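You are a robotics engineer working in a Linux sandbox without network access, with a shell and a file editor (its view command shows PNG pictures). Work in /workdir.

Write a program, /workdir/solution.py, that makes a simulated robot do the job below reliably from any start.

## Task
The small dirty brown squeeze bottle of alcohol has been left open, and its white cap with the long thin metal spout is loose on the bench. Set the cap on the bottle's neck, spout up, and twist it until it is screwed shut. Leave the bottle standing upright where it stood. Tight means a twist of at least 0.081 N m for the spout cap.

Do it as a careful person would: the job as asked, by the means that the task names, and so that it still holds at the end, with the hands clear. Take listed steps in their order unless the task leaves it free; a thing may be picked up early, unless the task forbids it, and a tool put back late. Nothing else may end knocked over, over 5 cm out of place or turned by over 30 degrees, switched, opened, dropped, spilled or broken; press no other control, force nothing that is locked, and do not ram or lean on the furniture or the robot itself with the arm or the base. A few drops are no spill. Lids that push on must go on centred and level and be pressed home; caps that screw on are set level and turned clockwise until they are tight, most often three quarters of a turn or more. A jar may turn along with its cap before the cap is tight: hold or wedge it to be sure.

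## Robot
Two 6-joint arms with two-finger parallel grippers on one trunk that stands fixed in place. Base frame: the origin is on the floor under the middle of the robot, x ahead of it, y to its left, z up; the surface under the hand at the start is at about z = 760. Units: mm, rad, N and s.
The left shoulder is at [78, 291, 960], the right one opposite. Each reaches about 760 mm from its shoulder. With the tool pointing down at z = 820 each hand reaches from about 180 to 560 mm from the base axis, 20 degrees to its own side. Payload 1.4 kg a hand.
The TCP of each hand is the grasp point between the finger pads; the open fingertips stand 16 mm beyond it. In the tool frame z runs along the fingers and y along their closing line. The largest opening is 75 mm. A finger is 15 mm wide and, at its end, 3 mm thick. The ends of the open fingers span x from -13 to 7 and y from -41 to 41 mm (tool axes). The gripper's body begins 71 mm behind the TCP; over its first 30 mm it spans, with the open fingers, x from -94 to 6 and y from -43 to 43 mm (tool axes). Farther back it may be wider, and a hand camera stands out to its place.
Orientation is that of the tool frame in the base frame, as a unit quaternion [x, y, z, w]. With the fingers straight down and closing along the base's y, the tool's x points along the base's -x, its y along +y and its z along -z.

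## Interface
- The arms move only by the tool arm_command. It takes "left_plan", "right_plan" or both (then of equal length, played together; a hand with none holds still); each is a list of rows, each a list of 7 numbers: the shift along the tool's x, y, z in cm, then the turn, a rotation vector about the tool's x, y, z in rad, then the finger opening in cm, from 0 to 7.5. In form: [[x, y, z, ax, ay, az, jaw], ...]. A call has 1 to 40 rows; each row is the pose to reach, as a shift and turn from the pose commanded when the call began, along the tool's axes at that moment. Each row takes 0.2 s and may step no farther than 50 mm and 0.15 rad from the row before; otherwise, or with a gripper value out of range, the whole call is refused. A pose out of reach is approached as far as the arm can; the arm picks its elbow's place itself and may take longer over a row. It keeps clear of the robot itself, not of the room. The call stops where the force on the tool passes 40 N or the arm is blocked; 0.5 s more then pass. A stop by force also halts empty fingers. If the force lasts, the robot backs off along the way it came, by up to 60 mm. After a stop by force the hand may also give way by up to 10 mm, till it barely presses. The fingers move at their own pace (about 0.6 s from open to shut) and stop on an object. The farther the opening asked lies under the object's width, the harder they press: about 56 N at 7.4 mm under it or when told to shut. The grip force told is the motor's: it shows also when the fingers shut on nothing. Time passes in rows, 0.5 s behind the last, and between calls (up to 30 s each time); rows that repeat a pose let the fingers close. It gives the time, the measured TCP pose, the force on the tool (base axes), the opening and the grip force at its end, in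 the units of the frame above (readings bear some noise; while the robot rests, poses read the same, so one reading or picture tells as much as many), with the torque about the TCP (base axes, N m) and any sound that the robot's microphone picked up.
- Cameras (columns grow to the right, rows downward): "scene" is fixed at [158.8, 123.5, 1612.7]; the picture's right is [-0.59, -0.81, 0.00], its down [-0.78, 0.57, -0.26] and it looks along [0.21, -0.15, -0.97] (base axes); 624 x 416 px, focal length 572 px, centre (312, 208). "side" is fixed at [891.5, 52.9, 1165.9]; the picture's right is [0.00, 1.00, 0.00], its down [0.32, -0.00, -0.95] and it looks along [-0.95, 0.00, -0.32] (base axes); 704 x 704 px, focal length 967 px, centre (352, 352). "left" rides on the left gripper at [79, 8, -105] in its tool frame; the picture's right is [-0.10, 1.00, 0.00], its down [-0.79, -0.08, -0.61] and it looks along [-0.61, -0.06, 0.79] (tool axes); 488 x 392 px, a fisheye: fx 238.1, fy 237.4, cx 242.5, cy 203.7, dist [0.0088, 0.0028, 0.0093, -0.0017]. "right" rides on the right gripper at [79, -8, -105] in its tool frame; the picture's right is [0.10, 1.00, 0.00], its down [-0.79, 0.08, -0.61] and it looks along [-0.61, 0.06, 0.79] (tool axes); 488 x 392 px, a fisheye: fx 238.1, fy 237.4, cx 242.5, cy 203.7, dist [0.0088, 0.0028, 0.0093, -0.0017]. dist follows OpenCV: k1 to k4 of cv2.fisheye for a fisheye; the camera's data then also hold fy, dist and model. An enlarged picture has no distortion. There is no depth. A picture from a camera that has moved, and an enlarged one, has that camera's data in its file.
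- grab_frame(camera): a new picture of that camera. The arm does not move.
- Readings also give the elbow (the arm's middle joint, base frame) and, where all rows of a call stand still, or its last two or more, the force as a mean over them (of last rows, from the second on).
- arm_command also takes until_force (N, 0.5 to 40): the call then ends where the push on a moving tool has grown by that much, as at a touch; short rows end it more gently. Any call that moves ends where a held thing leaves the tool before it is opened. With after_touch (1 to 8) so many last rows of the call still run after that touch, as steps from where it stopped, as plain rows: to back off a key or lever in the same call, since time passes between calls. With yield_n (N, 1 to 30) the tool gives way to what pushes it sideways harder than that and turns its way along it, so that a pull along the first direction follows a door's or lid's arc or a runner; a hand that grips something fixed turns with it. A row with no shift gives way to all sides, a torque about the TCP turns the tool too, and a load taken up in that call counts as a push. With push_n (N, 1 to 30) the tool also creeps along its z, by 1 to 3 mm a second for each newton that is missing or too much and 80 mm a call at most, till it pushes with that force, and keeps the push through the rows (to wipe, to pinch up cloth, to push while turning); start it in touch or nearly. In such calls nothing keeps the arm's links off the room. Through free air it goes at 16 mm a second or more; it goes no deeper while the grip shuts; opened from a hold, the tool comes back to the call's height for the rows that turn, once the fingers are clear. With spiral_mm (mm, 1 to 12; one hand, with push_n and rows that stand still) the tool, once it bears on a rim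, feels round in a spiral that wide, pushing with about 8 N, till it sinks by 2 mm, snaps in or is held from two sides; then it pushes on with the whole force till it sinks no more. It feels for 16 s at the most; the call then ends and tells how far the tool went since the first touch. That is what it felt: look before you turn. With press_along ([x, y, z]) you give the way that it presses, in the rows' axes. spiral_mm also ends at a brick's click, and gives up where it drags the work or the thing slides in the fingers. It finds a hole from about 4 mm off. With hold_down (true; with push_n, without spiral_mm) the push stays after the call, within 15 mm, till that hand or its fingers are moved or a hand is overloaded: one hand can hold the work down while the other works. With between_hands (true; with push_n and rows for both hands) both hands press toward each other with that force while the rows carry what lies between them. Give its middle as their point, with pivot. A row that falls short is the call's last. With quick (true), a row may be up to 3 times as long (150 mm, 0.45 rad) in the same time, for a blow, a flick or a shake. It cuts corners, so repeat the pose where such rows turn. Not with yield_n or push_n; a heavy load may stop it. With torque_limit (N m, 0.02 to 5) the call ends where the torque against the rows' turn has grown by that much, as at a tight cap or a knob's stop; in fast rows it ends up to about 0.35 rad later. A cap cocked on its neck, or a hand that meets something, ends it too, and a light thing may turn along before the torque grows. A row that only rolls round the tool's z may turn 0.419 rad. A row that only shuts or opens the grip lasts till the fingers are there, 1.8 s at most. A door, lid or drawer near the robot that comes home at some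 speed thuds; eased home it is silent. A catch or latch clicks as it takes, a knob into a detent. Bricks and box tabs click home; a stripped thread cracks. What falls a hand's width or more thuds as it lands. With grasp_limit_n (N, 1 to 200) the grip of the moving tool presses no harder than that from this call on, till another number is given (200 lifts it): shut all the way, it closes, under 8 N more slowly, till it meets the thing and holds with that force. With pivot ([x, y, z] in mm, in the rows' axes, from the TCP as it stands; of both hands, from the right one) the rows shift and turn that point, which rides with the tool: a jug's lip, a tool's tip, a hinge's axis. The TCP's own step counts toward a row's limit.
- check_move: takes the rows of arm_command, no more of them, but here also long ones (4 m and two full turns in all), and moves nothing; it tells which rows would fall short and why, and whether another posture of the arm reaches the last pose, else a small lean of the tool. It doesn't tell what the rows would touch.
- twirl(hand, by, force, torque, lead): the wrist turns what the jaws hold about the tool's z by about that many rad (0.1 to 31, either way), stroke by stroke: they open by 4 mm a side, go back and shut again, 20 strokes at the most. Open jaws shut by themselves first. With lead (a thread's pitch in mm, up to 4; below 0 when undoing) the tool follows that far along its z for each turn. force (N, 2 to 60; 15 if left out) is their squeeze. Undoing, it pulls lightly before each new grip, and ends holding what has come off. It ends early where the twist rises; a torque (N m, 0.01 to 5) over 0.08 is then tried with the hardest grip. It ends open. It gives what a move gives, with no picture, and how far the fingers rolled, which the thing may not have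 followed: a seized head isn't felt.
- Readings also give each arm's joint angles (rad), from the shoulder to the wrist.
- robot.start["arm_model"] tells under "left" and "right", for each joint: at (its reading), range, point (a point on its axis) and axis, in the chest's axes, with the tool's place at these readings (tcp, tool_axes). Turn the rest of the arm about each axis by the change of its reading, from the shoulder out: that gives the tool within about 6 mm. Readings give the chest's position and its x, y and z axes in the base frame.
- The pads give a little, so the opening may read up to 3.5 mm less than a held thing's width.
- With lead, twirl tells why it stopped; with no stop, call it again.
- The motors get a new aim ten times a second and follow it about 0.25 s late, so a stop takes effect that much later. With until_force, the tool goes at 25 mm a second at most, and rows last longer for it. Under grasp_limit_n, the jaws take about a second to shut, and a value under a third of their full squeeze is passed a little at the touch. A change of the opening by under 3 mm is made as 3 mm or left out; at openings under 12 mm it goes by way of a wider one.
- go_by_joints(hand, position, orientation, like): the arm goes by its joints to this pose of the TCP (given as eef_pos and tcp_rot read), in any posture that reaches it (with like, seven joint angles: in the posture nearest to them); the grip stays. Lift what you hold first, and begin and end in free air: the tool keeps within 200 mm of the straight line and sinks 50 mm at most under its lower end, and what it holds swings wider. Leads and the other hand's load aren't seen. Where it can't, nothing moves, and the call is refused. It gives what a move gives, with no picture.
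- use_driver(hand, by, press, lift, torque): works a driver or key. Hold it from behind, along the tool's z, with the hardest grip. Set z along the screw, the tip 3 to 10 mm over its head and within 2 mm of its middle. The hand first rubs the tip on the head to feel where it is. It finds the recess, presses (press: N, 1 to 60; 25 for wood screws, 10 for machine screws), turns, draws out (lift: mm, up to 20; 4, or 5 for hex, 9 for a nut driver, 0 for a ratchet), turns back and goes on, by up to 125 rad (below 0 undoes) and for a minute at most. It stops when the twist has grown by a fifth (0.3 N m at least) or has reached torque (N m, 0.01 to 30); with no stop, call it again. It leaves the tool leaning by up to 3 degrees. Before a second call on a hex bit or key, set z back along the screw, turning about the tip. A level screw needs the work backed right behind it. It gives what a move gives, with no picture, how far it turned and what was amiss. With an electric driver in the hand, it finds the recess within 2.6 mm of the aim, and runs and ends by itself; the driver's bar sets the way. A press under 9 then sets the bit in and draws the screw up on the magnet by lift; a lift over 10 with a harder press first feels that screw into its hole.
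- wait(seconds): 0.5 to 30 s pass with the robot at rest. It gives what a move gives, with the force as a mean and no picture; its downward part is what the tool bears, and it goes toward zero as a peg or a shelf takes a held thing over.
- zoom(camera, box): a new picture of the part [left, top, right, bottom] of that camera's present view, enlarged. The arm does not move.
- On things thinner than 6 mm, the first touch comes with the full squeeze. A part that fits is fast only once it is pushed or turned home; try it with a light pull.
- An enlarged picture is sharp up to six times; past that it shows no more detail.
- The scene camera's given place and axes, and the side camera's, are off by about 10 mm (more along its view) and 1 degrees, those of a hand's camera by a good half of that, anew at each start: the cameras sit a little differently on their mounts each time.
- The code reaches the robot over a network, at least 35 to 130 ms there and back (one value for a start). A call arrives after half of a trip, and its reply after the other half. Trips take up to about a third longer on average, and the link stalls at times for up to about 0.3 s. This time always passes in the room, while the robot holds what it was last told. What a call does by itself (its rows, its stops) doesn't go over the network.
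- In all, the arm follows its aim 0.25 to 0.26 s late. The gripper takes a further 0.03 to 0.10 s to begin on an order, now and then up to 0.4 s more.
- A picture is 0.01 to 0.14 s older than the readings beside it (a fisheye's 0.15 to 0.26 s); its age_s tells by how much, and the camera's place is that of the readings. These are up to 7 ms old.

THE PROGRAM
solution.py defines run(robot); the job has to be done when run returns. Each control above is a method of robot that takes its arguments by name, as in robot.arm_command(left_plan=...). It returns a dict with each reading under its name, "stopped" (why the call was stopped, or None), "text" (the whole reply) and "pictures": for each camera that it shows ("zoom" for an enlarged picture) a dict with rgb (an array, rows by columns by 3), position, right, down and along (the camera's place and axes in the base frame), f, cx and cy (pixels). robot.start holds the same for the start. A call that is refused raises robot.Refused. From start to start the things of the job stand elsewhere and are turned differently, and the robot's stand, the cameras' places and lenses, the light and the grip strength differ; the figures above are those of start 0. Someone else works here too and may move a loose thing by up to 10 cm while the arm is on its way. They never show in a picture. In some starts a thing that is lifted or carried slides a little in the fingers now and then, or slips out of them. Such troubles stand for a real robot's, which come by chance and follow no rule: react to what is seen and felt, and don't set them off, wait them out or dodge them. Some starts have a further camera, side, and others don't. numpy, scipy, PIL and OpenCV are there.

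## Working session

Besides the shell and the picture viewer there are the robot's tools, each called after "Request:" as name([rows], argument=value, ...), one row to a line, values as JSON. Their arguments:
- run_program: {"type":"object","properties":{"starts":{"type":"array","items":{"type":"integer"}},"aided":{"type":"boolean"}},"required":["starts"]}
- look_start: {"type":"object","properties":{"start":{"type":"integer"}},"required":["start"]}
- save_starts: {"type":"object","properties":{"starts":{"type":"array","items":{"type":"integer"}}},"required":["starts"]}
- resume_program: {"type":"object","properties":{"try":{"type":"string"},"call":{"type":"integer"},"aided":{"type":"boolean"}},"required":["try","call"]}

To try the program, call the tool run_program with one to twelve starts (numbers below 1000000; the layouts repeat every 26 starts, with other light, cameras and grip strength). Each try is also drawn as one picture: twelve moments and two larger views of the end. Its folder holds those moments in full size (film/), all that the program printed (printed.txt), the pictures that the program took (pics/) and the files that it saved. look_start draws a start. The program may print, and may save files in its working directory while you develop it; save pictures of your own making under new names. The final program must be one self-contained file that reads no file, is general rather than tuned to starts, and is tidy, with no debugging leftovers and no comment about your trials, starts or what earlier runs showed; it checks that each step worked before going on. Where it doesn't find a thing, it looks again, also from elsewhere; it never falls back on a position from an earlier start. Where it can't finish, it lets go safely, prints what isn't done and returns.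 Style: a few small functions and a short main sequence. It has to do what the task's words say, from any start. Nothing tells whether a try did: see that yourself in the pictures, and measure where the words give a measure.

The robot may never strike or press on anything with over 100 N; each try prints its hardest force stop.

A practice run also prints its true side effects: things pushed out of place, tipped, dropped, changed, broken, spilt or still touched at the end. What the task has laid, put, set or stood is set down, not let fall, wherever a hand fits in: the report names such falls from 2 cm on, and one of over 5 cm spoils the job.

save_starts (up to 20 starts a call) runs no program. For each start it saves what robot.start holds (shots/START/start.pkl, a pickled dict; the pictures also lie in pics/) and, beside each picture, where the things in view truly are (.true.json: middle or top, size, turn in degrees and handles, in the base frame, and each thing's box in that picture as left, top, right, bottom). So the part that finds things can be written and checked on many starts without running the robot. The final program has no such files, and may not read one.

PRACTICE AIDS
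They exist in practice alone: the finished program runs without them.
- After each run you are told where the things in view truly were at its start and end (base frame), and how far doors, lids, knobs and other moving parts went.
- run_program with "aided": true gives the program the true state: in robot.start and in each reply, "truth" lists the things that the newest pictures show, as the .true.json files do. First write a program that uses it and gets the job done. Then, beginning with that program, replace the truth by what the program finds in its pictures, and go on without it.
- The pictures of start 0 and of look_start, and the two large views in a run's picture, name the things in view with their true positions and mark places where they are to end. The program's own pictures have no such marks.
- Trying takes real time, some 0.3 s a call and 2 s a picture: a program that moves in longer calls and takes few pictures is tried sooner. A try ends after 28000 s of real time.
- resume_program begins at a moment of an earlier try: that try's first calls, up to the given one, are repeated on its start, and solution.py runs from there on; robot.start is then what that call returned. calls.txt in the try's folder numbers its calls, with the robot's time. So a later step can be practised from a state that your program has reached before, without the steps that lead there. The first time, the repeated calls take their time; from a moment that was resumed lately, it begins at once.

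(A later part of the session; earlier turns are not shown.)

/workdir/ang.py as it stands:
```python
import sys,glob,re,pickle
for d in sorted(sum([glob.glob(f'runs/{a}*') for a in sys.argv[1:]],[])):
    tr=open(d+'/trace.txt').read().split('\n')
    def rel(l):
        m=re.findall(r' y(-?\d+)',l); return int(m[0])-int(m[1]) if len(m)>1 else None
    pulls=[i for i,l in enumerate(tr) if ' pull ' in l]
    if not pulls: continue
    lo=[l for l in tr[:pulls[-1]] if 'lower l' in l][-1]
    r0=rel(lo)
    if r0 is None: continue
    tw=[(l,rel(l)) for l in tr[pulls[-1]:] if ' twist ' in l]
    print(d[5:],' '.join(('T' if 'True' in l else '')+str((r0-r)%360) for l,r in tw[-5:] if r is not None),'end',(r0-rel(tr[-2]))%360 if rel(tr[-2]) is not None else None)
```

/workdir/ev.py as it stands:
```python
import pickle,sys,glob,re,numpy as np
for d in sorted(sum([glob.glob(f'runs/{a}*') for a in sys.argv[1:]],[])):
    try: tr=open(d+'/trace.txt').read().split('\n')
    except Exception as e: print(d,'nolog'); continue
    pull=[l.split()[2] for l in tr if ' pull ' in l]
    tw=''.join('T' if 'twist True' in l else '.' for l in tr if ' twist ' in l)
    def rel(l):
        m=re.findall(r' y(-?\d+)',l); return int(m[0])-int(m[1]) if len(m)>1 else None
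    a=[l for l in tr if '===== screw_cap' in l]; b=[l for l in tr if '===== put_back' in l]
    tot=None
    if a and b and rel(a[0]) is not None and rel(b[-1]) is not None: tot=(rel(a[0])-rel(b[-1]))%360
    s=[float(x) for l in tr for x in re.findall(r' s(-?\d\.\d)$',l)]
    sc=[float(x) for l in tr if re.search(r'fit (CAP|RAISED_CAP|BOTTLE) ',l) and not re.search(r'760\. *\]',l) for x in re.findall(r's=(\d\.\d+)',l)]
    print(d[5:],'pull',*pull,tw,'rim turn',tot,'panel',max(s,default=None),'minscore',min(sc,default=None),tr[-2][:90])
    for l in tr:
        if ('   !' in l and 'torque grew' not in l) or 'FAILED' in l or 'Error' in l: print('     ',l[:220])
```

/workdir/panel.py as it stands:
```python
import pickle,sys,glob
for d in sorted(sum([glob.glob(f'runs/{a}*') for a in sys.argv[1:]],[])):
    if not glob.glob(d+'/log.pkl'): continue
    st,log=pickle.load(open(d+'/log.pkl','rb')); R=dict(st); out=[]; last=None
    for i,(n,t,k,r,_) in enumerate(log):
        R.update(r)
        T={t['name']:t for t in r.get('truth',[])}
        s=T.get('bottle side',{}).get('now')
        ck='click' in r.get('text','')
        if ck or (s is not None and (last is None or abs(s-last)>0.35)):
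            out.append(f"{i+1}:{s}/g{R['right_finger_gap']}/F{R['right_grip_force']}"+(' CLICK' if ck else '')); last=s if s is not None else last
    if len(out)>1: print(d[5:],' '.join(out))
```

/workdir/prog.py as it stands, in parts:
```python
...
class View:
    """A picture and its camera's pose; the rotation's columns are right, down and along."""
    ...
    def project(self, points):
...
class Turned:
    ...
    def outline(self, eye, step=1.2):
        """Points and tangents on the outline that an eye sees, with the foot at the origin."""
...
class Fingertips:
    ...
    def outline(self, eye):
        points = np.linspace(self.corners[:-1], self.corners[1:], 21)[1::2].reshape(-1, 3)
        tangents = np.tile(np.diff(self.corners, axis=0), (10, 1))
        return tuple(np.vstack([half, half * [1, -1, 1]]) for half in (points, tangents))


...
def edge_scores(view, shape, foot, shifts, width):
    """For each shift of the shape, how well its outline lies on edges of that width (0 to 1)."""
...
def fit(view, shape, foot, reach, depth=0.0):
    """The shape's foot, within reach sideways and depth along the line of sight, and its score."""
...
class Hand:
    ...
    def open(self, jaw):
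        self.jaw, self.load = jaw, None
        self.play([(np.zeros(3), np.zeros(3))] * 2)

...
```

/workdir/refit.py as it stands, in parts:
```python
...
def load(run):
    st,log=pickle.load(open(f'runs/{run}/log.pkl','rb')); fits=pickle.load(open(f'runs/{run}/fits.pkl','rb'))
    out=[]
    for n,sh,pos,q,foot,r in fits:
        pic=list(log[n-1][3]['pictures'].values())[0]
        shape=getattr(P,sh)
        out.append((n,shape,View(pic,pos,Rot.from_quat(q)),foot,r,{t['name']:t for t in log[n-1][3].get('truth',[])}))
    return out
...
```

```bash
cd /workdir && python3 ev.py 030; python3 ang.py 030; awk '/put_back/{p=1} p' runs/030_start4/trace.txt | cut -c1-190 | head -50
```

```text
030_start14 pull 1.8 ........TTTT rim turn 241 panel 2.2 minscore 0.26 [403] end | cap 443,-59,844 y-120 t0 bot 443,-59,760 y-160 t0 real 641
      [115] FAILED the cap is not where it was expected | cap 393,57,867 y102 t1 bot 392,59,760 y175 t0
030_start29 pull 7.1 2.4 ..........TT.TT rim turn 241 panel 2.5 minscore 0.4 [484] end | cap 464,-66,844 y-93 t0 bot 464,-66,760 y-114 t0 s-0.0 real 766
      [63]    ! ['stopped in row 3 (right hand): the held thing left the tool; the commanded pose is now the measured one'] | cap 398,170,774 y115 t3 bot 460,-65,760 y-161 t0 s2.5
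      [369] FAILED the bottle is not where it was expected | cap 492,-55,844 y-109 t0 bot 492,-55,760 y-129 t0 s-0.0
      [373]    ! ['right hand out of reach, approached as far as the arm can: row 4 (row 4: joint 4 at its end (1 is at the shoulder); short by 7.0 m'] | cap 490,-56,844 y-108 t0 bot 490,-56,760 y-129 t0 s-0.0
      [374]    ! ['right hand out of reach, approached as far as the arm can: row 2 (row 2: joint 4 at its end (1 is at the shoulder); short by 14.0 '] | cap 490,-56,844 y-108 t0 bot 490,-56,760 y-129 t0 s-0.0
      [375]    ! ['right hand out of reach, approached as far as the arm can: row 2 (row 2: joint 4 at its end (1 is at the shoulder); short by 17.0 '] | cap 490,-56,844 y-108 t0 bot 490,-56,760 y-129 t0 s-0.0
      [375] FAILED the right hand does not get clear | cap 490,-56,844 y-108 t0 bot 490,-56,760 y-129 t0 s-0.0
      [377]    ! ['right hand out of reach, approached as far as the arm can: row 11 (row 11: joint 4 at its end (1 is at the shoulder); short by 11.'] | cap 487,-58,844 y-109 t0 bot 487,-58,760 y-129 t0 s-0.0
      [431]    ! ['right hand out of reach, approached as far as the arm can: row 6 (row 6: joint 4 at its end (1 is at the shoulder); short by 8.0 m'] | cap 464,-58,844 y-92 t0 bot 464,-58,760 y-112 t0 s-0.0
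      [432]    ! ['right hand out of reach, approached as far as the arm can: row 1 (row 1: joint 4 at its end (1 is at the shoulder); short by 7.0 m'] | cap 464,-58,844 y-92 t0 bot 464,-58,760 y-112 t0 s-0.0
      [433]    ! ['right hand out of reach, approached as far as the arm can: row 2 (row 2: joint 4 at its end (1 is at the shoulder); short by 14.0 '] | cap 464,-58,844 y-92 t0 bot 464,-58,760 y-112 t0 s-0.0
      [433] FAILED the right hand does not get clear | cap 464,-58,844 y-92 t0 bot 464,-58,760 y-112 t0 s-0.0
      [437]    ! ['right hand out of reach, approached as far as the arm can: row 2 (row 2: joint 4 at its end (1 is at the shoulder); short by 11.0 '] | cap 464,-58,844 y-92 t0 bot 464,-58,760 y-112 t0 s-0.0
      [438]    ! ['right hand out of reach, approached as far as the arm can: row 2 (row 2: joint 4 at its end (1 is at the shoulder); short by 12.0 '] | cap 464,-58,844 y-92 t0 bot 464,-58,760 y-112 t0 s-0.0
      [439]    ! ['right hand out of reach, approached as far as the arm can: row 1 (row 1: joint 4 at its end (1 is at the shoulder); short by 8.0 m'] | cap 464,-58,844 y-92 t0 bot 464,-58,760 y-112 t0 s-0.0
      [439] FAILED the right hand does not get clear | cap 464,-58,844 y-92 t0 bot 464,-58,760 y-112 t0 s-0.0
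      [441]    ! ['right hand out of reach, approached as far as the arm can: row 11 (row 11: joint 4 at its end (1 is at the shoulder); short by 20.'] | cap 464,-58,844 y-92 t0 bot 464,-58,760 y-112 t0 s-0.0
      [483]    ! ['right hand out of reach, approached as far as the arm can: row 12 (row 12: joint 4 at its end (1 is at the shoulder); short by 11.'] | cap 464,-66,844 y-93 t0 bot 464,-66,760 y-114 t0 s-0.0
030_start35 pull 2.5 ........TT.T.TT rim turn 241 panel 2.3 minscore 0.52 [286] end | cap 459,-108,844 y-128 t0 bot 459,-108,760 y-153 t0 s-0.0 real 542
030_start36 pull 2.0 .........TT.TT rim turn 241 panel 2.3 minscore 0.5 [265] end | cap 459,-127,844 y-159 t0 bot 459,-127,760 y8 t0 s-0.0 real 476
030_start38 pull 1.9 ........TTTT rim turn 240 panel 2.6 minscore 0.52 [296] end | cap 423,31,844 y-114 t0 bot 423,31,760 y-123 t0 s-0.0 real 511
      [80]    ! ['stopped in row 7 (right hand): the held thing left the tool; the commanded pose is now the measured one'] | cap 375,160,773 y107 t0 bot 426,23,760 y177 t0 s2.6
      [294]    ! ['right hand out of reach, approached as far as the arm can: row 1 (row 1: joint 4 at its end (1 is at the shoulder); short by 8.0 m'] | cap 423,31,844 y-114 t0 bot 423,31,760 y-123 t0 s-0.0
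030_start4 pull 1.8 ........TT.TT rim turn 242 panel 2.3 minscore 0.21 [471] end | cap 444,-60,764 y-67 t90 bot 504,-36,756 y-70 t90 s-0.0 real 733
      [53]    ! ["right hand out of reach, approached as far as the arm can: row 1 (row 1: the arm can't take that pose from this posture; short by "] | cap 399,166,775 y109 t0 bot 518,-34,760 y1 t0 s-0.0
      [54]    ! ["right hand out of reach, approached as far as the arm can: row 1 (row 1: the arm can't take that pose from this posture; short by "] | cap 399,166,775 y109 t0 bot 523,-33,760 y2 t2 s-0.0
      [55]    ! ["right hand out of reach, approached as far as the arm can: row 1 (row 1: the arm can't take that pose from this posture; short by "] | cap 399,166,775 y109 t0 bot 525,-32,760 y2 t0 s-0.0
      [56]    ! ["right hand out of reach, approached as far as the arm can: row 1 (row 1: the arm can't take that pose from this posture; short by "] | cap 399,166,775 y109 t0 bot 525,-32,760 y2 t0 s-0.0
      [57]    ! ["right hand out of reach, approached as far as the arm can: row 1 (row 1: the arm can't take that pose from this posture; short by "] | cap 399,166,775 y109 t0 bot 524,-32,760 y2 t0 s-0.0
      [58]    ! ["right hand out of reach, approached as far as the arm can: row 1 (row 1: the arm can't take that pose from this posture; short by "] | cap 399,166,775 y109 t0 bot 520,-33,760 y2 t0 s-0.0
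      [59]    ! ["right hand out of reach, approached as far as the arm can: row 1 (row 1: the arm can't take that pose from this posture; short by "] | cap 399,166,775 y109 t0 bot 520,-33,760 y2 t0 s-0.0
      [60]    ! ["right hand out of reach, approached as far as the arm can: row 1 (row 1: the arm can't take that pose from this posture; short by "] | cap 399,166,775 y109 t0 bot 520,-33,760 y2 t0 s-0.0
      [61]    ! ["right hand out of reach, approached as far as the arm can: row 1 (row 1: the arm can't take that pose from this posture; short by "] | cap 399,166,775 y109 t0 bot 520,-33,760 y2 t0 s-0.0
      [61] FAILED the right hand does not get to its place | cap 399,166,775 y109 t0 bot 520,-33,760 y2 t0 s-0.0
      [85]    ! ['right hand out of reach, approached as far as the arm can: row 4 (row 4: joint 4 at its end (1 is at the shoulder); short by 8.0 m'] | cap 401,173,760 y109 t0 bot 506,-37,760 y4 t0 s-0.0
      [86]    ! ['right hand out of reach, approached as far as the arm can: row 2 (row 2: joint 4 at its end (1 is at the shoulder); short by 8.0 m'] | cap 401,173,760 y109 t0 bot 506,-37,760 y4 t0 s-0.0
      [87]    ! ['right hand out of reach, approached as far as the arm can: row 2 (row 2: joint 4 at its end (1 is at the shoulder); short by 14.0 '] | cap 401,173,760 y109 t0 bot 506,-37,760 y4 t0 s-0.0
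      [87] FAILED the right hand does not get clear | cap 401,173,760 y109 t0 bot 506,-37,760 y4 t0 s-0.0
      [141] FAILED the bottle is not where it was expected | cap 396,173,772 y110 t1 bot 427,-47,760 y-12 t0 s-0.0
      [409]    ! ["right hand out of reach, approached as far as the arm can: row 10 (row 10: the arm can't take that pose from this posture; short b"] | cap 539,-30,862 y-172 t6 bot 547,-31,777 y-24 t6 s1.0
      [412] FAILED the bottle is not where it was expected | cap 541,-22,844 y-136 t0 bot 541,-22,760 y13 t0 s-0.0
      [416]    ! ["right hand out of reach, approached as far as the arm can: row 2 (row 2: the arm can't take that pose from this posture; short by "] | cap 541,-22,844 y-136 t0 bot 541,-22,760 y13 t0 s-0.0
      [417]    ! ['right hand out of reach, approached as far as the arm can: row 2 (row 2: joint 4 at its end (1 is at the shoulder); short by 15.0 '] | cap 538,-22,844 y-136 t0 bot 538,-22,760 y13 t0 s-0.0
      [418]    ! ['right hand out of reach, approached as far as the arm can: row 2 (row 2: joint 4 at its end (1 is at the shoulder); short by 8.0 m'] | cap 538,-22,844 y-136 t0 bot 538,-22,760 y13 t0 s-0.0
      [418] FAILED the right hand does not get clear | cap 538,-22,844 y-136 t0 bot 538,-22,760 y13 t0 s-0.0
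      [450]    ! ["right hand out of reach, approached as far as the arm can: row 2 (row 2: the arm can't take that pose from this posture; short by "] | cap 537,-23,844 y-136 t0 bot 537,-23,760 y12 t0 s-0.0
      [451]    ! ["right hand out of reach, approached as far as the arm can: row 1 (row 1: the arm can't take that pose from this posture; short by "] | cap 537,-23,844 y-136 t0 bot 537,-23,760 y12 t0 s-0.0
      [452]    ! ["right hand out of reach, approached as far as the arm can: row 1 (row 1: the arm can't take that pose from this posture; short by "] | cap 537,-23,844 y-136 t0 bot 537,-23,760 y12 t0 s-0.0
      [453]    ! ["right hand out of reach, approached as far as the arm can: row 1 (row 1: the arm can't take that pose from this posture; short by "] | cap 537,-23,844 y-136 t0 bot 537,-23,760 y12 t0 s-0.0
      [454]    ! ["right hand out of reach, approached as far as the arm can: row 1 (row 1: the arm can't take that pose from this posture; short by "] | cap 537,-23,844 y-136 t0 bot 537,-23,760 y12 t0 s-0.0
      [455]    ! ["right hand out of reach, approached as far as the arm can: row 1 (row 1: the arm can't take that pose from this posture; short by "] | cap 537,-23,844 y-136 t0 bot 537,-23,760 y12 t0 s-0.0
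      [456]    ! ["right hand out of reach, approached as far as the arm can: row 1 (row 1: the arm can't take that pose from this posture; short by "] | cap 537,-23,844 y-136 t0 bot 537,-23,760 y12 t0 s-0.0
      [457]    ! ["right hand out of reach, approached as far as the arm can: row 1 (row 1: the arm can't take that pose from this posture; short by "] | cap 537,-23,844 y-136 t0 bot 537,-23,760 y12 t0 s-0.0
      [458]    ! ["right hand out of reach, approached as far as the arm can: row 1 (row 1: the arm can't take that pose from this posture; short by "] | cap 537,-23,844 y-136 t0 bot 537,-23,760 y12 t0 s-0.0
      [459]    ! ["right hand out of reach, approached as far as the arm can: row 1 (row 1: the arm can't take that pose from this posture; short by "] | cap 537,-23,844 y-136 t0 bot 537,-23,760 y12 t0 s-0.0
      [459] FAILED the right hand does not get to its place | cap 537,-23,844 y-136 t0 bot 537,-23,760 y12 t0 s-0.0
      [463]    ! ["right hand out of reach, approached as far as the arm can: row 3 (row 3: the arm can't take that pose from this posture; short by "] | cap 534,-23,844 y-137 t1 bot 535,-23,760 y12 t1 s-0.0
      [464]    ! ["right hand out of reach, approached as far as the arm can: row 2 (row 2: the arm can't take that pose from this posture; short by "] | cap 536,-23,844 y-137 t0 bot 536,-23,760 y12 t0 s-0.0
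      [465]    ! ['right hand out of reach, approached as far as the arm can: row 2 (row 2: joint 4 at its end (1 is at the shoulder); short by 7.0 m'] | cap 536,-23,844 y-137 t0 bot 536,-23,760 y12 t0 s-0.0
      [465] FAILED the right hand does not get clear | cap 536,-23,844 y-137 t0 bot 536,-23,760 y12 t0 s-0.0
      [467]    ! ['stopped in row 15 (right hand): the arm was blocked; the commanded pose is now the measured one'] | cap 444,-60,764 y-67 t90 bot 504,-36,756 y-70 t90 s-0.0
      [467] FAILED the right hand was stopped: stopped in row 15 (right hand): the arm was blocked; the commanded pose is now the measured one | cap 444,-60,764 y-67 t90 bot 504,-36,756 y-70 t90 s-0.0
030_start41 pull 1.9 ........TT.TT rim turn 241 panel 2.5 minscore 0.49 [851] end | cap 485,-213,844 y-123 t0 bot 485,-213,760 y-151 t0 s-0.0 real 1293
      [300] FAILED the bottle is not where it stood | cap 478,-215,844 y-133 t0 bot 478,-215,760 y-161 t0 s-0.0
      [422] FAILED the bottle is not where it stood | cap 486,-206,844 y-128 t0 bot 486,-206,760 y-155 t0 s-0.0
      [579] FAILED the bottle is not where it stood | cap 489,-197,844 y-129 t0 bot 489,-197,760 y-156 t0 s-0.0
      [623]    ! ['stopped in row 3 (right hand): the held thing left the tool; the commanded pose is now the measured one'] | cap 493,-192,844 y-158 t0 bot 493,-192,760 y174 t0 s2.5
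      [633]    ! ['stopped in row 4 (right hand): the held thing left the tool; the commanded pose is now the measured one'] | cap 493,-192,844 y-159 t0 bot 493,-192,760 y173 t0 s2.5
      [726] FAILED the bottle is not where it stood | cap 485,-201,844 y-124 t0 bot 485,-201,760 y-152 t0 s-0.0
      [847] FAILED the bottle is not where it stood | cap 485,-213,844 y-123 t0 bot 485,-213,760 y-151 t0 s-0.0
030_start47 pull 2.1 ........TTTT rim turn 241 panel 1.4 minscore 0.47 [215] end | cap 373,-40,844 y-173 t0 bot 373,-40,760 y-8 t0 s-0.0 real 372
030_start51 pull 1.9 ........TT..TT rim turn 240 panel 2.2 minscore 0.5 [261] end | cap 397,-114,844 y-149 t0 bot 397,-114,760 y-171 t0 s-0.0 real 479
030_start63 pull 1.7 .........TTT.TT rim turn 241 panel 2.1 minscore 0.24 [433] end | cap 449,-52,844 y-122 t0 bot 449,-52,760 y-142 t0 s-0.0 real 713
      [112] FAILED the cap is not where it was expected | cap 423,51,868 y91 t0 bot 422,53,760 y173 t0
030_start67 pull 1.7 ........TTTT rim turn 240 panel 2.5 minscore 0.49 [454] end | cap 462,-198,844 y-83 t0 bot 462,-198,760 y-108 t0 s-0.0 real 702
      [279] FAILED the bottle is not where it stood | cap 485,-210,844 y-137 t0 bot 485,-210,760 y-162 t0 s-0.0
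      [380]    ! ['stopped in row 7 (right hand): the held thing left the tool; the commanded pose is now the measured one'] | cap 465,-202,844 y159 t0 bot 466,-202,760 y134 t0 s2.5
      [405] FAILED the bottle is not where it stood | cap 478,-216,844 y-85 t0 bot 478,-216,760 y-110 t0 s-0.0
030_start9 pull 2.7 .........TT.TT rim turn 240 panel 2.4 minscore 0.52 [288] end | cap 452,-97,844 y-129 t0 bot 452,-97,760 y-154 t0 s-0.0 real 498
      [283]    ! ['stopped in row 4 (right hand): the held thing left the tool; the commanded pose is now the measured one'] | cap 449,-98,844 y-152 t0 bot 449,-98,760 y-177 t0 s2.4
030_start14 236 T260 T263 T270 T271 end 270
030_start29 T260 T263 271 T270 T271 end 270
030_start35 271 T271 271 T270 T271 end 270
030_start36 T260 T264 271 T270 T271 end 270
030_start38 234 T262 T264 T270 T270 end 271
030_start4 T259 T262 270 T270 T269 end 118
030_start41 T260 T263 271 T271 T270 end 270
030_start47 235 T260 T267 T270 T270 end 270
030_start51 T262 266 270 T270 T270 end 270
030_start63 T263 T270 271 T270 T270 end 270
030_start67 240 T265 T266 T270 T270 end 270
030_start9 T264 T265 271 T270 T270 end 270
[382] ===== put_back | cap 413,83,849 y179 t2 bot 414,81,764 y-33 t2 s0.4
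[387] carry r n=5 e=[0.3 1.1 3.5] | cap 518,-28,861 y163 t5 bot 519,-34,776 y-48 t5 s0.3
[388] look r True dp [ 2.5 -5.2 -0.1] dq [-1.3 -2.3 -0.9]
[399] lower r n=11 e=[2.8 1.2 0.7] F=[ 4.4 -0.2  0.5] | cap 519,-29,844 y163 t5 bot 521,-34,759 y-49 t5 s0.3
[401] ===== swivel | cap 522,-39,844 y167 t0 bot 522,-39,760 y-45 t0 s-0.0
[402] look r True dp [ 2.6 -5.4  0.3] dq [-1.1 -2.3 -0.9]
[403] fit CAPPED_BOTTLE [532.1 -45.2 759.5] d=[ 2.6 -4.6 -1.5] s=0.45 | cap 522,-39,844 y167 t0 bot 522,-39,760 y-45 t0 s-0.0
[406] settle r n=3 e=[ 0.1  0.8 -0.2]
[408] grip r 33.6 11.8 | cap 525,-39,844 y166 t0 bot 525,-39,760 y-46 t0 s0.9
[409]    ! ["right hand out of reach, approached as far as the arm can: row 10 (row 10: the arm can't take that pose from this posture; short b"] | cap 539,-30,862 y-172 t6 bot 547,-31,777 y
[409] swv 25.0 | cap 539,-30,862 y-172 t6 bot 547,-31,777 y-24 t6 s1.0
[410] ===== swivel | cap 541,-22,844 y-136 t0 bot 541,-22,760 y13 t0 s-0.0
[411] look r True dp [15.6 -4.1  4.4] dq [-1.  -4.8 -0.8]
[412] fit CAPPED_BOTTLE [529.  -55.2 767.2] d=[ -3.1 -10.    7.7] s=0.16 | cap 541,-22,844 y-136 t0 bot 541,-22,760 y13 t0 s-0.0
[412] FAILED the bottle is not where it was expected | cap 541,-22,844 y-136 t0 bot 541,-22,760 y13 t0 s-0.0
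[412] ===== let_go | cap 541,-22,844 y-136 t0 bot 541,-22,760 y13 t0 s-0.0
[416]    ! ["right hand out of reach, approached as far as the arm can: row 2 (row 2: the arm can't take that pose from this posture; short by "] | cap 541,-22,844 y-136 t0 bot 541,-22,760 y
[417]    ! ['right hand out of reach, approached as far as the arm can: row 2 (row 2: joint 4 at its end (1 is at the shoulder); short by 15.0 '] | cap 538,-22,844 y-136 t0 bot 538,-22,760 y
[418]    ! ['right hand out of reach, approached as far as the arm can: row 2 (row 2: joint 4 at its end (1 is at the shoulder); short by 8.0 m'] | cap 538,-22,844 y-136 t0 bot 538,-22,760 y
[418] FAILED the right hand does not get clear | cap 538,-22,844 y-136 t0 bot 538,-22,760 y13 t0 s-0.0
[418] ===== survey | cap 538,-22,844 y-136 t0 bot 538,-22,760 y13 t0 s-0.0
[423] fit Fingertips [-3.8  2.8  1.5] 0.80
[424] look l True dp [10.1 -4.3 -0.8] dq [ 0.   0.1 -0.1]
[424] mount left n=3 [  82.4    4.6 -106.9]
[427] fit Fingertips [ 5.6  1.  -7.7] 0.72
[428] look r True dp [ 5.2  5.1 -3.9] dq [ 1.  -4.9 -2.4]
[428] mount right n=3 [ 73.7  -9.3 -97.2]
[429] ===== take_bottle | cap 538,-22,844 y-136 t0 bot 538,-22,760 y13 t0
[430] fit CAPPED_BOTTLE [ 577.9 -360.4  760. ] d=[-9.6 19.6  0. ] s=0.38 | cap 538,-22,844 y-136 t0 bot 538,-22,760 y13 t0
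[430] fit CAPPED_BOTTLE [ 608.4 -394.3  760. ] d=[  1.4 -14.3   0. ] s=0.41 | cap 538,-22,844 y-136 t0 bot 538,-22,760 y13 t0
[430] fit CAPPED_BOTTLE [591.2 -47.3 760. ] d=[ -9.8 -15.3   0. ] s=0.47 | cap 538,-22,844 y-136 t0 bot 538,-22,760 y13 t0
[430] fit CAPPED_BOTTLE [548.1 -28.6 760. ] d=[11.6 -7.1  0. ] s=0.64 | cap 538,-22,844 y-136 t0 bot 538,-22,760 y13 t0
[430] fit CAPPED_BOTTLE [593.3   8.6 760. ] d=[-1.7  7.6  0. ] s=0.24 | cap 538,-22,844 y-136 t0 bot 538,-22,760 y13 t0
[430] fit CAPPED_BOTTLE [326.1  23.7 760. ] d=[14.6 12.2  0. ] s=0.26 | cap 538,-22,844 y-136 t0 bot 538,-22,760 y13 t0
[430] find bottle [548.1 -28.6 760. ]
[432] look r True dp [10.6 -7.1 13.4] dq [-1.  -5.1 -1.3]
[433] fit CAPPED_BOTTLE [558.1 -26.9 767.9] d=[10.   1.7  7.9] s=0.35 | cap 538,-22,844 y-136 t0 bot 538,-22,760 y13 t0 s-0.0
[435] look r True dp [ 1.7 -8.2  4.2] dq [-1.5 -2.6 -1.1]
[436] fit CAPPED_BOTTLE [553.  -28.  769.2] d=[-5.1 -1.1  1.3] s=0.49 | cap 538,-22,844 y-136 t0 bot 538,-22,760 y13 t0 s-0.0
[440] settle r n=4 e=[-0.5 -0.7 -1.9]
[441] look r True dp [-1.7 -6.  -0.2] dq [-1.2 -2.2 -0.9]
[442] fit CAPPED_BOTTLE [548.2 -28.7 761.6] d=[-4.8 -0.7 -7.6] s=0.38 | cap 538,-22,844 y-136 t0 bot 538,-22,760 y13 t0 s-0.0
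[444] settle r n=2 e=[ 0.3 -0.4 -1.5]
[446] grip r 32.5 7.4 | cap 539,-22,844 y-135 t0 bot 539,-22,760 y13 t0 s2.1
[447] ===== swivel | cap 537,-23,844 y-136 t0 bot 537,-23,760 y12 t0 s-0.0
[448] look r True dp [-1.1 -6.  -0. ] dq [-1.3 -2.2 -0.9]
[449] fit CAPPED_BOTTLE [547.1 -29.  759.7] d=[-1.1 -0.3 -1.9] s=0.43 | cap 537,-23,844 y-136 t0 bot 537,-23,760 y12 t0 s-0.0
[450]    ! ["right hand out of reach, approached as far as the arm can: row 2 (row 2: the arm can't take that pose from this posture; short by "] | cap 537,-23,844 y-136 t0 bot 537,-23,760 y
[451]    ! ["right hand out of reach, approached as far as the arm can: row 1 (row 1: the arm can't take that pose from this posture; short by "] | cap 537,-23,844 y-136 t0 bot 537,-23,760 y
[452]    ! ["right hand out of reach, approached as far as the arm can: row 1 (row 1: the arm can't take that pose from this posture; short by "] | cap 537,-23,844 y-136 t0 bot 537,-23,760 y
```

```bash
cd /workdir && python3 sd.py 028 | cut -c1-220; python3 panel.py 028 027 | cut -c1-400; python3 - <<'E'
import json,glob
T=json.load(open(glob.glob('shots/4/pics/*scene.true.json')[0])); T=T if isinstance(T,list) else T.get('things',T)
for t in T:
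    if t['name'] in('bottle side','alcohol squeeze bottle','spout cap'): print(t)
E
```

```text
start14 71 n 9 e [ 1.   1.3 -0.7] strain [-3.4 -2.9 -5.9] jump [-0.7  0.8  0.4] | 395,48,772 t1 y-169 | 388,56,760 t1 y-168 | 391,57,760 t0 y-167
start14 220 n 11 e [ 1.7  0.3 -0.7] strain [ -1.3   0.2 -12.4] jump [-1.3 -0.4  1.2] | 429,-48,768 t5 y160 | 435,-55,759 t5 y160 | 439,-60,760 t0 y167
start19 62 n 6 e [0.1 1.3 0.9] strain [ 1.4 -4.1 -4.7] jump [-1.1  1.3 -0.1] | 381,77,767 t4 y100 | 383,78,760 t4 y100 | 381,82,760 t0 y100
start19 232 n 13 e [ 0.6  0.9 14.8] strain [ -6.8  -4.7 -24.4] jump [-1.4 -1.9 -1.8] | 430,-61,760 t1 y90 | 428,-64,760 t3 y90 | 427,-66,760 t0 y89
start29 73 n 9 e [1.9 1.7 0.5] strain [-1.8 -2.4 -4.8] jump [-0.7  0.4 -0.3] | 411,80,773 t2 y-143 | 410,80,760 t2 y-143 | 413,85,760 t0 y-146
start29 266 n 14 e [ 0.   0.7 11.8] strain [-11.2  -4.2 -24.3] jump [-1.5 -1.3  0.5] | 459,-55,758 t17 y138 | 461,-54,759 t12 y137 | 459,-64,760 t0 y134
start33 69 n 5 e [2.2 2.1 1.9] strain [-1.7 -2.4 -6.7] jump [ 0.8 -0.6  0.6] | 420,49,763 t2 y104 | 421,58,760 t1 y104 | 421,57,760 t0 y104
start33 273 n 14 e [ 0.4 -0.2 -6.6] strain [-1.4  1.  -6.1] jump [ 1.8 -0.2  3.4] | 508,-186,783 t1 y68 | 511,-194,763 t2 y68 | 513,-195,760 t0 y68
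start35 68 n 8 e [-0.4  0.7  0.1] strain [-1.9 -2.6 -7.6] jump [0.6 1.2 0.6] | 394,56,768 t1 y-161 | 387,63,760 t1 y-161 | 390,65,760 t0 y-160
start35 276 n 13 e [ 0.5  0.1 -1.1] strain [ -4.3   0.8 -14.8] jump [-2.2 -0.1  1.1] | 439,-93,770 t9 y170 | 444,-100,759 t9 y169 | 450,-109,760 t0 y171
start36 63 n 6 e [2.2 1.4 0.2] strain [-0.6 -1.3 -3.6] jump [1.  0.1 1. ] | 393,41,768 t1 y9 | 394,52,760 t1 y10 | 392,51,760 t0 y11
start36 266 n 12 e [-0.2  0.9 -1.7] strain [ -0.9  -0.8 -12.2] jump [1.3 0.2 1.5] | 458,-119,770 t5 y-31 | 457,-126,759 t5 y-32 | 457,-126,760 t0 y-23
start38 69 n 13 e [-1.1  0.1 16.6] strain [  0.7 -10.2 -24. ] jump [-0.3 -0.2 -5.4] | 390,60,760 t0 y-119 | 381,61,760 t2 y-118 | 383,61,760 t0 y-123
start38 249 n 12 e [ 0.3  0.8 -1. ] strain [ -4.9  -1.1 -15. ] jump [ 0.  -0.9  3.2] | 412,36,767 t5 y152 | 414,34,759 t4 y151 | 412,28,760 t0 y151
start39 68 n 13 e [-0.  -0.  14.2] strain [ -4.2  -8.4 -24.1] jump [-2.  -1.7 -5.5] | 415,69,760 t2 y-54 | 408,66,759 t5 y-53 | 408,66,760 t0 y-53
start39 259 n 16 e [0.8 1.3 5.4] strain [ -6.4  -4.1 -25. ] jump [ 0.  -0.2  1.6] | 479,-55,765 t3 y-73 | 483,-55,760 t3 y-73 | 483,-58,760 t0 y-73
start40 63 n 7 e [0.9 1.5 0.1] strain [ 0.4  0.1 -4.3] jump [ 0.7 -0.1  0.1] | 389,53,769 t1 y-169 | 385,56,760 t1 y-169 | 387,56,760 t0 y-167
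start40 240 n 13 e [-0.5  0.1 -0.9] strain [ -2.2  -0.7 -15.7] jump [ 2.1 -0.1  4. ] | 426,-53,769 t6 y160 | 432,-55,759 t5 y160 | 437,-59,760 t0 y174
start42 62 n 6 e [-0.5  1.  -0.3] strain [-0.5 -0.3 -4.3] jump [0.7 1.5 1.2] | 386,49,768 t1 y-176 | 382,51,760 t1 y-176 | 385,51,760 t0 y-172
start42 254 n 13 e [ 0.6  0.3 -0.1] strain [ -4.2   0.3 -14.6] jump [ 0.2 -1.1  1.1] | 445,-69,770 t3 y151 | 445,-72,760 t4 y151 | 449,-77,760 t0 y165
start9 75 n 8 e [0.1 1.5 0.7] strain [-2.9 -4.5 -8.9] jump [-0.3 -0.6  0.6] | 389,56,767 t1 y-164 | 387,60,760 t2 y-163 | 389,62,760 t0 y-162
start9 282 n 17 e [1.3 1.1 2. ] strain [-11.6  -2.5 -24.1] jump [-1.2 -0.8 -0.4] | 444,-94,767 t8 y150 | 445,-96,759 t7 y149 | 447,-100,760 t0 y154
027_start21 1:-0.0/g75.2/F0.0 46:1.0/g33.6/F11.6 61:-0.0/g74.4/F0.2 70:1.4/g33.2/F12.5 221:-0.0/g74.8/F0.2
027_start27 1:-0.0/g75.1/F0.1 58:1.3/g33.7/F14.1 72:-0.0/g75.1/F0.0 85:1.3/g33.3/F13.5 230:-0.0/g75.1/F0.0
027_start29 1:-0.0/g75.0/F0.0 60:2.0/g32.5/F7.9 62:1.3/g33.2/F7.0 80:-0.0/g75.0/F0.0 87:1.5/g32.9/F6.7 233:1.1/g33.2/F8.8 261:-0.0/g75.0/F0.0
027_start32 1:-0.0/g75.0/F0.1 53:1.0/g33.6/F10.9 68:-0.0/g75.0/F0.0 79:1.3/g33.2/F10.9 224:-0.0/g74.7/F0.1
027_start35 1:-0.0/g75.1/F0.0 51:2.3/g32.2/F7.8 64:-0.0/g75.1/F0.0 70:2.3/g32.2/F8.0 219:-0.0/g74.7/F0.0
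027_start36 1:-0.0/g75.1/F0.0 48:2.3/g32.5/F8.2 64:-0.0/g74.8/F0.2 73:1.7/g33.1/F7.2 186:2.1/g32.8/F6.6 193:1.7/g33.1/F8.3 217:-0.0/g75.1/F0.1
027_start37 1:-0.0/g75.0/F0.0 47:2.1/g32.4/F7.7 61:-0.0/g74.4/F0.0 68:1.6/g32.8/F6.7 181:2.0/g32.8/F6.5 204:-0.0/g75.0/F0.2
028_start14 1:-0.0/g75.0/F0.1 57:2.2/g32.5/F7.9 73:-0.0/g75.0/F0.0 78:2.1/g32.5/F7.8 82:1.7/g32.8/F8.1 CLICK
028_start29 1:-0.0/g75.0/F0.0 58:2.1/g32.5/F7.7 75:-0.0/g74.9/F0.1 85:2.3/g32.3/F7.8 161:1.3/g33.2/F7.5 208:-0.0/g35.7/F0.1 209:1.5/g33.2/F7.4 215:0.9/g33.6/F9.8 228:-0.0/g33.8/F10.3
028_start35 1:-0.0/g75.1/F0.0 53:2.3/g32.2/F7.9 70:-0.0/g75.1/F0.0 76:2.3/g32.2/F8.7 278:-0.0/g75.1/F0.0
028_start36 1:-0.0/g75.1/F0.0 50:2.3/g32.5/F8.4 65:-0.0/g74.5/F0.1 73:1.6/g33.1/F6.9 164:2.0/g32.8/F6.6 166:1.6/g33.1/F7.2 202:1.2/g33.3/F9.3 268:-0.0/g74.8/F0.1
028_start38 1:-0.0/g74.9/F0.1 52:1.7/g33.1/F11.2 55:1.3/g33.4/F9.3 71:-0.0/g74.9/F0.1 78:1.6/g33.1/F11.8 141:1.2/g33.4/F7.9 228:-0.0/g33.4/F9.1
028_start40 1:-0.0/g74.9/F0.1 50:1.7/g33.0/F7.2 65:-0.0/g74.9/F0.1 69:1.9/g32.7/F7.9 181:1.4/g33.3/F10.4 242:-0.0/g74.6/F0.0
028_start42 1:-0.0/g75.0/F0.1 50:2.1/g32.8/F9.1 64:-0.0/g75.0/F0.0 73:2.5/g32.5/F9.2 187:1.6/g33.3/F8.3 194:1.1/g33.6/F11.3 256:-0.0/g74.8/F0.1
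028_start9 1:-0.0/g75.0/F0.1 60:2.4/g32.2/F8.4 77:-0.0/g74.5/F0.0 85:1.8/g32.8/F6.8 199:1.4/g33.0/F8.7 284:-0.0/g74.5/F0.1
{'name': 'alcohol squeeze bottle', 'centre': [519.0, -34.0, 802.0], 'size': [35.0, 35.0, 84.0], 'yaw': 1.0, 'tilt': 0, 'foot_top_z': [760.0, 844.0], 'box': [221, 179, 248, 217]}
{'name': 'spout cap', 'centre': [410.0, 10.0, 782.0], 'size': [20.0, 19.0, 45.0], 'yaw': 90.0, 'tilt': 0, 'foot_top_z': [760.0, 805.0], 'box': [261, 259, 273, 275]}
{'name': 'bottle side', 'centre': [533.0, -34.0, 797.0], 'handles': [[537.0, -34.0, 797.0]], 'moves': 'slides', 'axis': [-1.0, -0.02, 0.0], 'now': -0.0, 'shut_open': [0.0, 5.0]}
```

```bash
cd /workdir && for s in 14 63; do awk '/===== seat_cap/{p=1} p' runs/030_start$s/trace.txt | cut -c1-190 | head -14; echo; done
```

```text
[99] ===== seat_cap | cap 379,154,774 y114 t2 bot 392,58,760 y175 t0 s1.5
[103] carry l n=4 e=[ 0.  -1.   2.2] | cap 391,57,881 y102 t1 bot 392,59,760 y175 t0 s1.4
[105] look l True dp [-17.6  -3.   -7. ] dq [ 2.6 -1.9 -0.9]
[106] fit RAISED_CAP [374.1  53.8 879.8] d=[-2.1  0.9  1.1] s=0.59 | cap 391,57,881 y102 t1 bot 392,59,760 y175 t0
[114] lower l n=8 e=[0.7 0.1 1.4] F=[ 0.4 -0.9  1.5] | cap 393,57,867 y102 t1 bot 392,59,760 y175 t0
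[115] fit RAISED_CAP [372.4  63.2 858.8] d=[-4.2  8.6 -6.8] s=0.26 | cap 393,57,867 y102 t1 bot 392,59,760 y175 t0
[115] FAILED the cap is not where it was expected | cap 393,57,867 y102 t1 bot 392,59,760 y175 t0
[115] ===== let_go | cap 393,57,867 y102 t1 bot 392,59,760 y175 t0
[120] carry l n=5 e=[-0.4 -2.4  6.6] | cap 381,153,777 y114 t0 bot 392,59,760 y175 t0
[121] look l True dp [-16.8  -4.2  -5.2] dq [ 2.6 -1.1 -0.8]
[133] lower l n=12 e=[ 0.6 -2.   0.9] F=[0.  0.  5.2] | cap 381,153,760 y114 t1 bot 392,60,760 y175 t0
[142] carry r n=4 e=[-1.1  0.1 -3.9] | cap 381,153,760 y114 t0 bot 428,-50,766 y161 t1
[143] look r True dp [-18.5  -0.9  -8.9] dq [-1.8 -1.3  2.1]
[153] lower r n=10 e=[ 1.1  1.4 -1.7] F=[-4.  -0.4  3. ] | cap 381,153,760 y114 t0 bot 434,-55,760 y160 t0

[98] ===== seat_cap | cap 406,155,776 y104 t1 bot 421,53,760 y173 t0 s1.6
[102] carry l n=4 e=[ 0.2 -1.6  1.7] | cap 421,51,881 y91 t0 bot 422,53,760 y173 t0 s1.5
[104] look l True dp [0.3 9.9 2.6] dq [-0.3  1.   1.7]
[105] fit RAISED_CAP [419.4  57.8 881.6] d=[-1.1  1.6  1.1] s=0.47 | cap 421,52,880 y91 t0 bot 422,53,760 y173 t0
[111] lower l n=6 e=[ 1.1 -0.1  2.3] F=[1.8 0.2 1.2] | cap 423,51,868 y91 t0 bot 422,53,760 y173 t0
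[112] fit RAISED_CAP [419.2  67.3 862.1] d=[-2.6  9.8 -7.3] s=0.24 | cap 423,51,868 y91 t0 bot 422,53,760 y173 t0
[112] FAILED the cap is not where it was expected | cap 423,51,868 y91 t0 bot 422,53,760 y173 t0
[112] ===== let_go | cap 423,51,868 y91 t0 bot 422,53,760 y173 t0
[117] carry l n=5 e=[5.  0.1 6.4] | cap 412,153,777 y104 t1 bot 422,53,760 y173 t0
[118] look l True dp [-0.6  8.1  3.6] dq [-0.8  1.   1.5]
[128] lower l n=10 e=[ 0.8 -1.3  0.5] F=[ 0.1 -0.1  2.2] | cap 409,155,760 y104 t2 bot 422,53,760 y173 t0
[137] carry r n=4 e=[ 1.8 -1.1 -1.8] | cap 409,154,760 y104 t0 bot 441,-57,769 y161 t0
[138] look r True dp [ 1.1  3.4 -1.8] dq [-0.7  2.5  0.2]
[150] lower r n=12 e=[-0.6  0.9 -0.5] F=[-4.3  0.   2.6] | cap 409,154,760 y104 t0 bot 440,-58,760 y161 t2
```

```bash
cd /workdir && cat > zv.py <<'E'
import pickle,sys,numpy as np,cv2
import prog as P
from scipy.spatial.transform import Rotation as Rot
tiles=[]
for a in sys.argv[1:]:
    d,i=a.split(':'); i=int(i)
    st,log=pickle.load(open(f'runs/{d}/log.pkl','rb')); fits=pickle.load(open(f'runs/{d}/fits.pkl','rb'))
    pic=list(log[i-1][3]['pictures'].values())[0]
    im=pic['rgb'].copy()
    for n,nm,pos,q,foot,r in fits:
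        if n==i:
            v=P.View(pic,pos,Rot.from_quat(q)); sh=getattr(P,nm)
            for f,c in ((foot,(0,0,255)),(r[0],(255,0,0))):
                pts,_=sh.outline(v.position-f)
                for u in v.project(pts+f): cv2.circle(im,tuple(int(x) for x in u.round()),1,c,-1)
    tiles.append(cv2.resize(im,(480,480)))
while len(tiles)%3: tiles.append(tiles[0]*0)
cv2.imwrite('v/zv.png',np.vstack([np.hstack(tiles[k:k+3]) for k in range(0,len(tiles),3)])[...,::-1])
E
grep "fit RAISED" runs/030_start35/trace.txt | head -3; python3 zv.py 030_start14:115 030_start63:112 030_start35:123
```

```text
[116] fit RAISED_CAP [374.1  57.5 872.9] d=[-1.8  0.5  0. ] s=0.55 | cap 389,54,881 y103 t1 bot 392,62,760 y168 t0 s1.0
[123] fit RAISED_CAP [376.7  62.6 867. ] d=[-1.7 -1.9  3.6] s=0.53 | cap 392,59,872 y103 t1 bot 392,62,760 y168 t0 s1.0
[131] fit RAISED_CAP [377.6  64.8 852.5] d=[-0.  -0.  -0.4] s=0.56 | cap 393,62,858 y103 t1 bot 392,62,760 y168 t0 s1.0
```

View /workdir/v/zv.png

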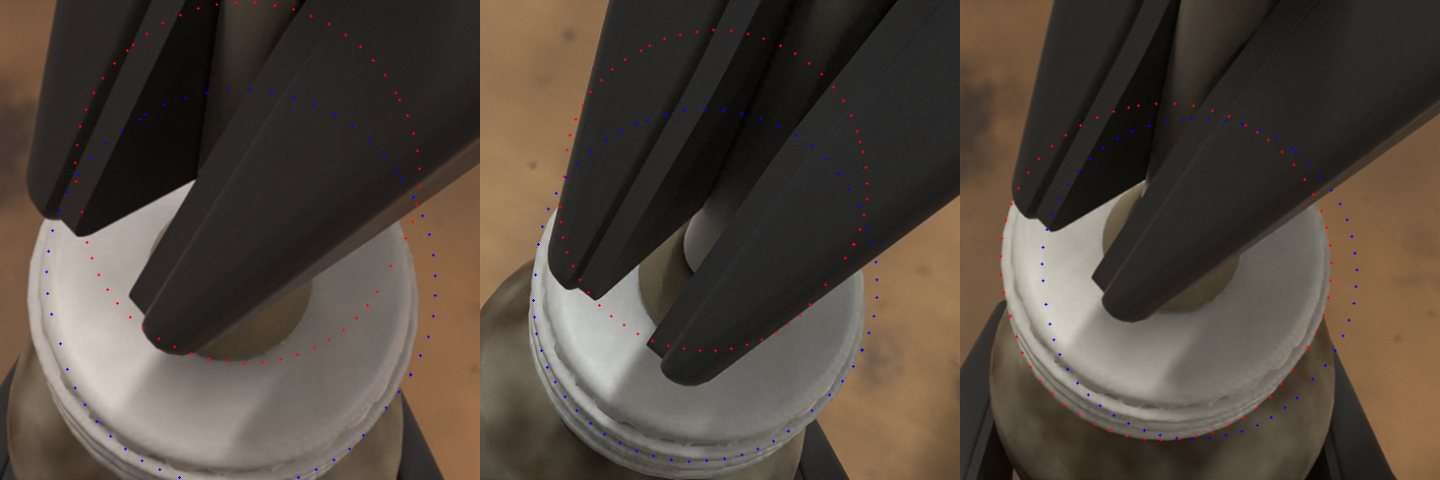

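```bash
cd /workdir && cat > rf.py <<'E'
import pickle,sys,glob,numpy as np,cv2
import prog as P
from scipy.spatial.transform import Rotation as Rot
np.set_printoptions(precision=1,suppress=True,linewidth=200)
for a in sys.argv[1:]:
    d,i=a.split(':'); i=int(i)
    st,log=pickle.load(open(f'runs/{d}/log.pkl','rb')); fits=pickle.load(open(f'runs/{d}/fits.pkl','rb'))
    pic=list(log[i-1][3]['pictures'].values())[0]
    for n,nm,pos,q,foot,r in fits:
        if n==i:
            v=P.View(pic,pos,Rot.from_quat(q)); sh=getattr(P,nm)
            print(a,pic['rgb'].shape,pic['f'],np.linalg.norm(pos-foot))
            for reach in (6,4,3,2):
                f,s=P.fit(v,sh,foot,reach,8); print('  ',reach,f-foot,round(float(s),2),[round(float(P.edge_scores(v,sh,f,np.zeros((1,3)),w)[0]),2) for w in (0.86,0.5,0.36,0.23,0.15)])
E
python3 rf.py 030_start14:115 030_start63:112 030_start35:123
```

```text
030_start14:115 (488, 488, 3) 1212.0 65.51746647193592
   6 [-4.2  8.6 -6.8] 0.26 [0.43, 0.39, 0.35, 0.29, 0.26]
   4 [-0.3 -1.6  0.6] 0.4 [0.45, 0.44, 0.43, 0.42, 0.4]
   3 [-0.3 -1.6  0.6] 0.4 [0.45, 0.43, 0.43, 0.42, 0.4]
   2 [-0.3 -1.6  0.6] 0.4 [0.45, 0.43, 0.43, 0.42, 0.4]
030_start63:112 (488, 488, 3) 1193.0 73.66940161522889
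   6 [-2.6  9.8 -7.3] 0.24 [0.47, 0.38, 0.34, 0.28, 0.24]
   4 [ 0.1 -0.9 -1.4] 0.47 [0.5, 0.48, 0.48, 0.48, 0.47]
   3 [ 0.1 -0.9 -1.4] 0.47 [0.5, 0.48, 0.48, 0.48, 0.47]
   2 [ 0.2 -0.9 -1.4] 0.47 [0.5, 0.48, 0.48, 0.48, 0.47]
030_start35:123 (488, 488, 3) 1230.1 81.67566998991589
   6 [-1.7 -1.9  3.6] 0.53 [0.59, 0.56, 0.54, 0.54, 0.53]
   4 [-1.7 -1.9  3.6] 0.53 [0.59, 0.56, 0.54, 0.53, 0.53]
   3 [-1.7 -1.9  3.6] 0.53 [0.59, 0.56, 0.54, 0.54, 0.53]
   2 [-1.7 -1.9  3.6] 0.53 [0.59, 0.56, 0.54, 0.54, 0.53]
```

```bash
cd /workdir && for s in 29 35 9 36 40 42 14 38; do echo "== $s"; awk '/===== screw_cap/{p=1} p' runs/028_start$s/trace.txt | grep -E "twist|=====|carry r|lower r" | sed -E 's/^\[([0-9]+)\] ([=a-z_ ]*[A-Za-z]+).* bot ([-0-9,]+) y(-?[0-9]+) t([0-9]+).*/\2:\3,y\4,t\5/' | sed 's/twist False tip/./; s/twist True tip/T/; s/twist //' | tr '\n' ' ' | fold -w 230; echo; done
```

```text
== 29
===== screw_cap:412,85,762,y-144,t0 False:412,86,762,y-144,t1 False:412,87,763,y-144,t1 False:412,87,763,y-144,t2 False:412,87,762,y-144,t2 False:411,87,763,y-144,t2 False:412,86,764,y-146,t2 False:411,86,765,y-146,t2 False:412,86
,766,y-146,t1 True:412,85,765,y-146,t2 True:412,87,766,y-146,t1 False:411,91,768,y-156,t1 False:412,91,768,y-165,t1 False:411,93,770,y179,t1 False:410,97,771,y162,t1 False:410,98,770,y157,t2 False:410,97,769,y151,t4 False:411,95,7
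64,y149,t6 ===== put_back:410,95,764,y149,t6 carry r n:459,-54,758,y138,t17 lower r n:461,-54,759,y137,t12 
== 35
===== screw_cap:392,68,763,y-158,t1 False:392,68,762,y-158,t1 False:391,69,763,y-158,t1 False:392,69,762,y-158,t1 False:391,69,762,y-158,t1 False:391,70,763,y-159,t1 False:391,70,762,y-159,t2 False:391,70,762,y-159,t3 False:390,70
,762,y-161,t3 Left:391,69,760,y-163,t3 Left:391,70,762,y-166,t2 True:391,71,762,y-166,t3 True:391,72,762,y-167,t3 Left:392,73,764,y-167,t3 Left:392,74,765,y-168,t2 Left:392,75,767,y-169,t2 Left:393,77,768,y-170,t2 Left:393,77,768,
y-170,t2 Left:393,79,770,y-171,t2 Left:394,80,771,y-172,t2 ===== put_back:395,80,770,y-172,t2 carry r n:439,-93,770,y170,t9 lower r n:444,-100,759,y169,t9 
== 9
===== screw_cap:391,64,762,y-163,t1 False:392,64,762,y-164,t1 False:392,65,762,y-164,t1 False:392,65,762,y-164,t1 False:393,65,763,y-165,t2 False:392,64,760,y-164,t1 False:392,64,762,y-164,t1 False:392,65,762,y-165,t1 True:392,65,
761,y-166,t1 False:393,70,763,y177,t0 True:393,69,763,y177,t1 True:394,71,764,y175,t1 False:395,73,765,y172,t1 False:395,73,766,y172,t1 False:395,73,766,y171,t2 False:395,73,765,y171,t2 True:395,73,765,y170,t3 False:396,75,766,y16
9,t2 True:396,75,766,y168,t3 ===== put_back:396,75,765,y168,t3 carry r n:444,-94,766,y150,t8 lower r n:445,-96,759,y149,t7 
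== 36
===== screw_cap:394,52,760,y11,t1 False:393,53,760,y12,t1 False:394,53,760,y12,t2 False:394,53,760,y12,t3 False:394,53,760,y12,t2 False:394,53,760,y13,t2 False:394,53,760,y13,t3 False:394,54,760,y13,t2 False:394,54,760,y12,t3 True
:394,53,760,y12,t3 False:396,54,760,y1,t5 True:395,55,761,y0,t5 True:396,57,762,y-2,t3 False:397,58,763,y-8,t3 False:396,59,763,y-8,t3 False:396,58,762,y-8,t3 False:396,59,762,y-9,t3 False:396,58,762,y-9,t3 False:395,59,761,y-9,t3
 False:395,59,761,y-9,t3 ===== put_back:395,58,760,y-8,t3 carry r n:458,-119,770,y-31,t5 lower r n:457,-126,759,y-32,t5 
== 40
===== screw_cap:388,59,760,y-169,t1 False:388,60,760,y-169,t2 False:386,61,761,y-168,t1 False:386,61,760,y-168,t2 False:386,61,760,y-168,t2 False:387,62,760,y-168,t2 False:386,62,760,y-168,t2 False:386,62,761,y-167,t2 True:386,63,
761,y-168,t1 True:386,64,762,y-168,t1 False:387,66,764,y-178,t1 True:388,67,763,y173,t3 False:390,68,763,y172,t3 False:390,67,763,y172,t3 False:389,68,762,y172,t3 False:389,68,762,y172,t3 False:389,67,762,y172,t3 ===== put_back:38
9,67,761,y172,t3 carry r n:426,-53,769,y160,t6 lower r n:432,-55,759,y160,t5 
== 42
===== screw_cap:388,52,760,y-174,t1 False:387,52,760,y-173,t1 False:387,52,760,y-173,t1 False:387,52,760,y-173,t2 False:387,53,760,y-173,t2 False:387,53,760,y-173,t2 False:387,52,760,y-173,t1 False:388,53,760,y-173,t1 False:388,53
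,760,y-173,t1 True:388,53,760,y-173,t1 True:388,54,762,y-174,t1 False:390,55,761,y176,t1 True:391,56,762,y168,t1 False:391,55,761,y167,t1 False:391,56,760,y167,t1 False:391,55,760,y167,t1 False:392,55,760,y167,t1 False:393,55,761,
y167,t1 ===== put_back:392,55,760,y167,t1 carry r n:445,-69,770,y151,t3 lower r n:445,-72,760,y151,t4 
== 14
===== screw_cap:393,59,760,y-168,t0 False:392,60,761,y-167,t1 False:393,61,760,y-168,t1 False:393,61,760,y-168,t1 False:393,61,761,y-168,t1 False:392,61,761,y-168,t1 False:392,62,761,y-167,t1 False:392,62,761,y-167,t1 True:393,62,
761,y-168,t1 True:393,62,761,y-168,t1 False:394,66,761,y-176,t2 True:394,67,762,y173,t3 True:395,69,765,y172,t3 ===== put_back:396,69,764,y172,t2 carry r n:429,-48,768,y160,t5 lower r n:435,-55,759,y160,t5 
== 38
===== screw_cap:387,64,760,y-122,t2 False:386,65,760,y-122,t1 False:386,65,760,y-122,t1 False:386,65,760,y-122,t1 False:386,66,760,y-122,t1 False:386,66,760,y-122,t1 False:386,66,760,y-122,t1 False:386,66,760,y-122,t0 False:386,66
,760,y-122,t0 True:386,66,760,y-122,t0 True:387,67,761,y-122,t0 False:387,70,761,y-132,t1 False:385,72,761,y-140,t0 False:384,75,761,y-155,t1 False:383,75,761,y-171,t1 False:383,76,761,y179,t0 False:383,76,761,y171,t3 False:381,80
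,761,y156,t3 ===== put_back:381,79,760,y157,t3 carry r n:412,36,767,y152,t5 lower r n:414,34,759,y151,t4 
```

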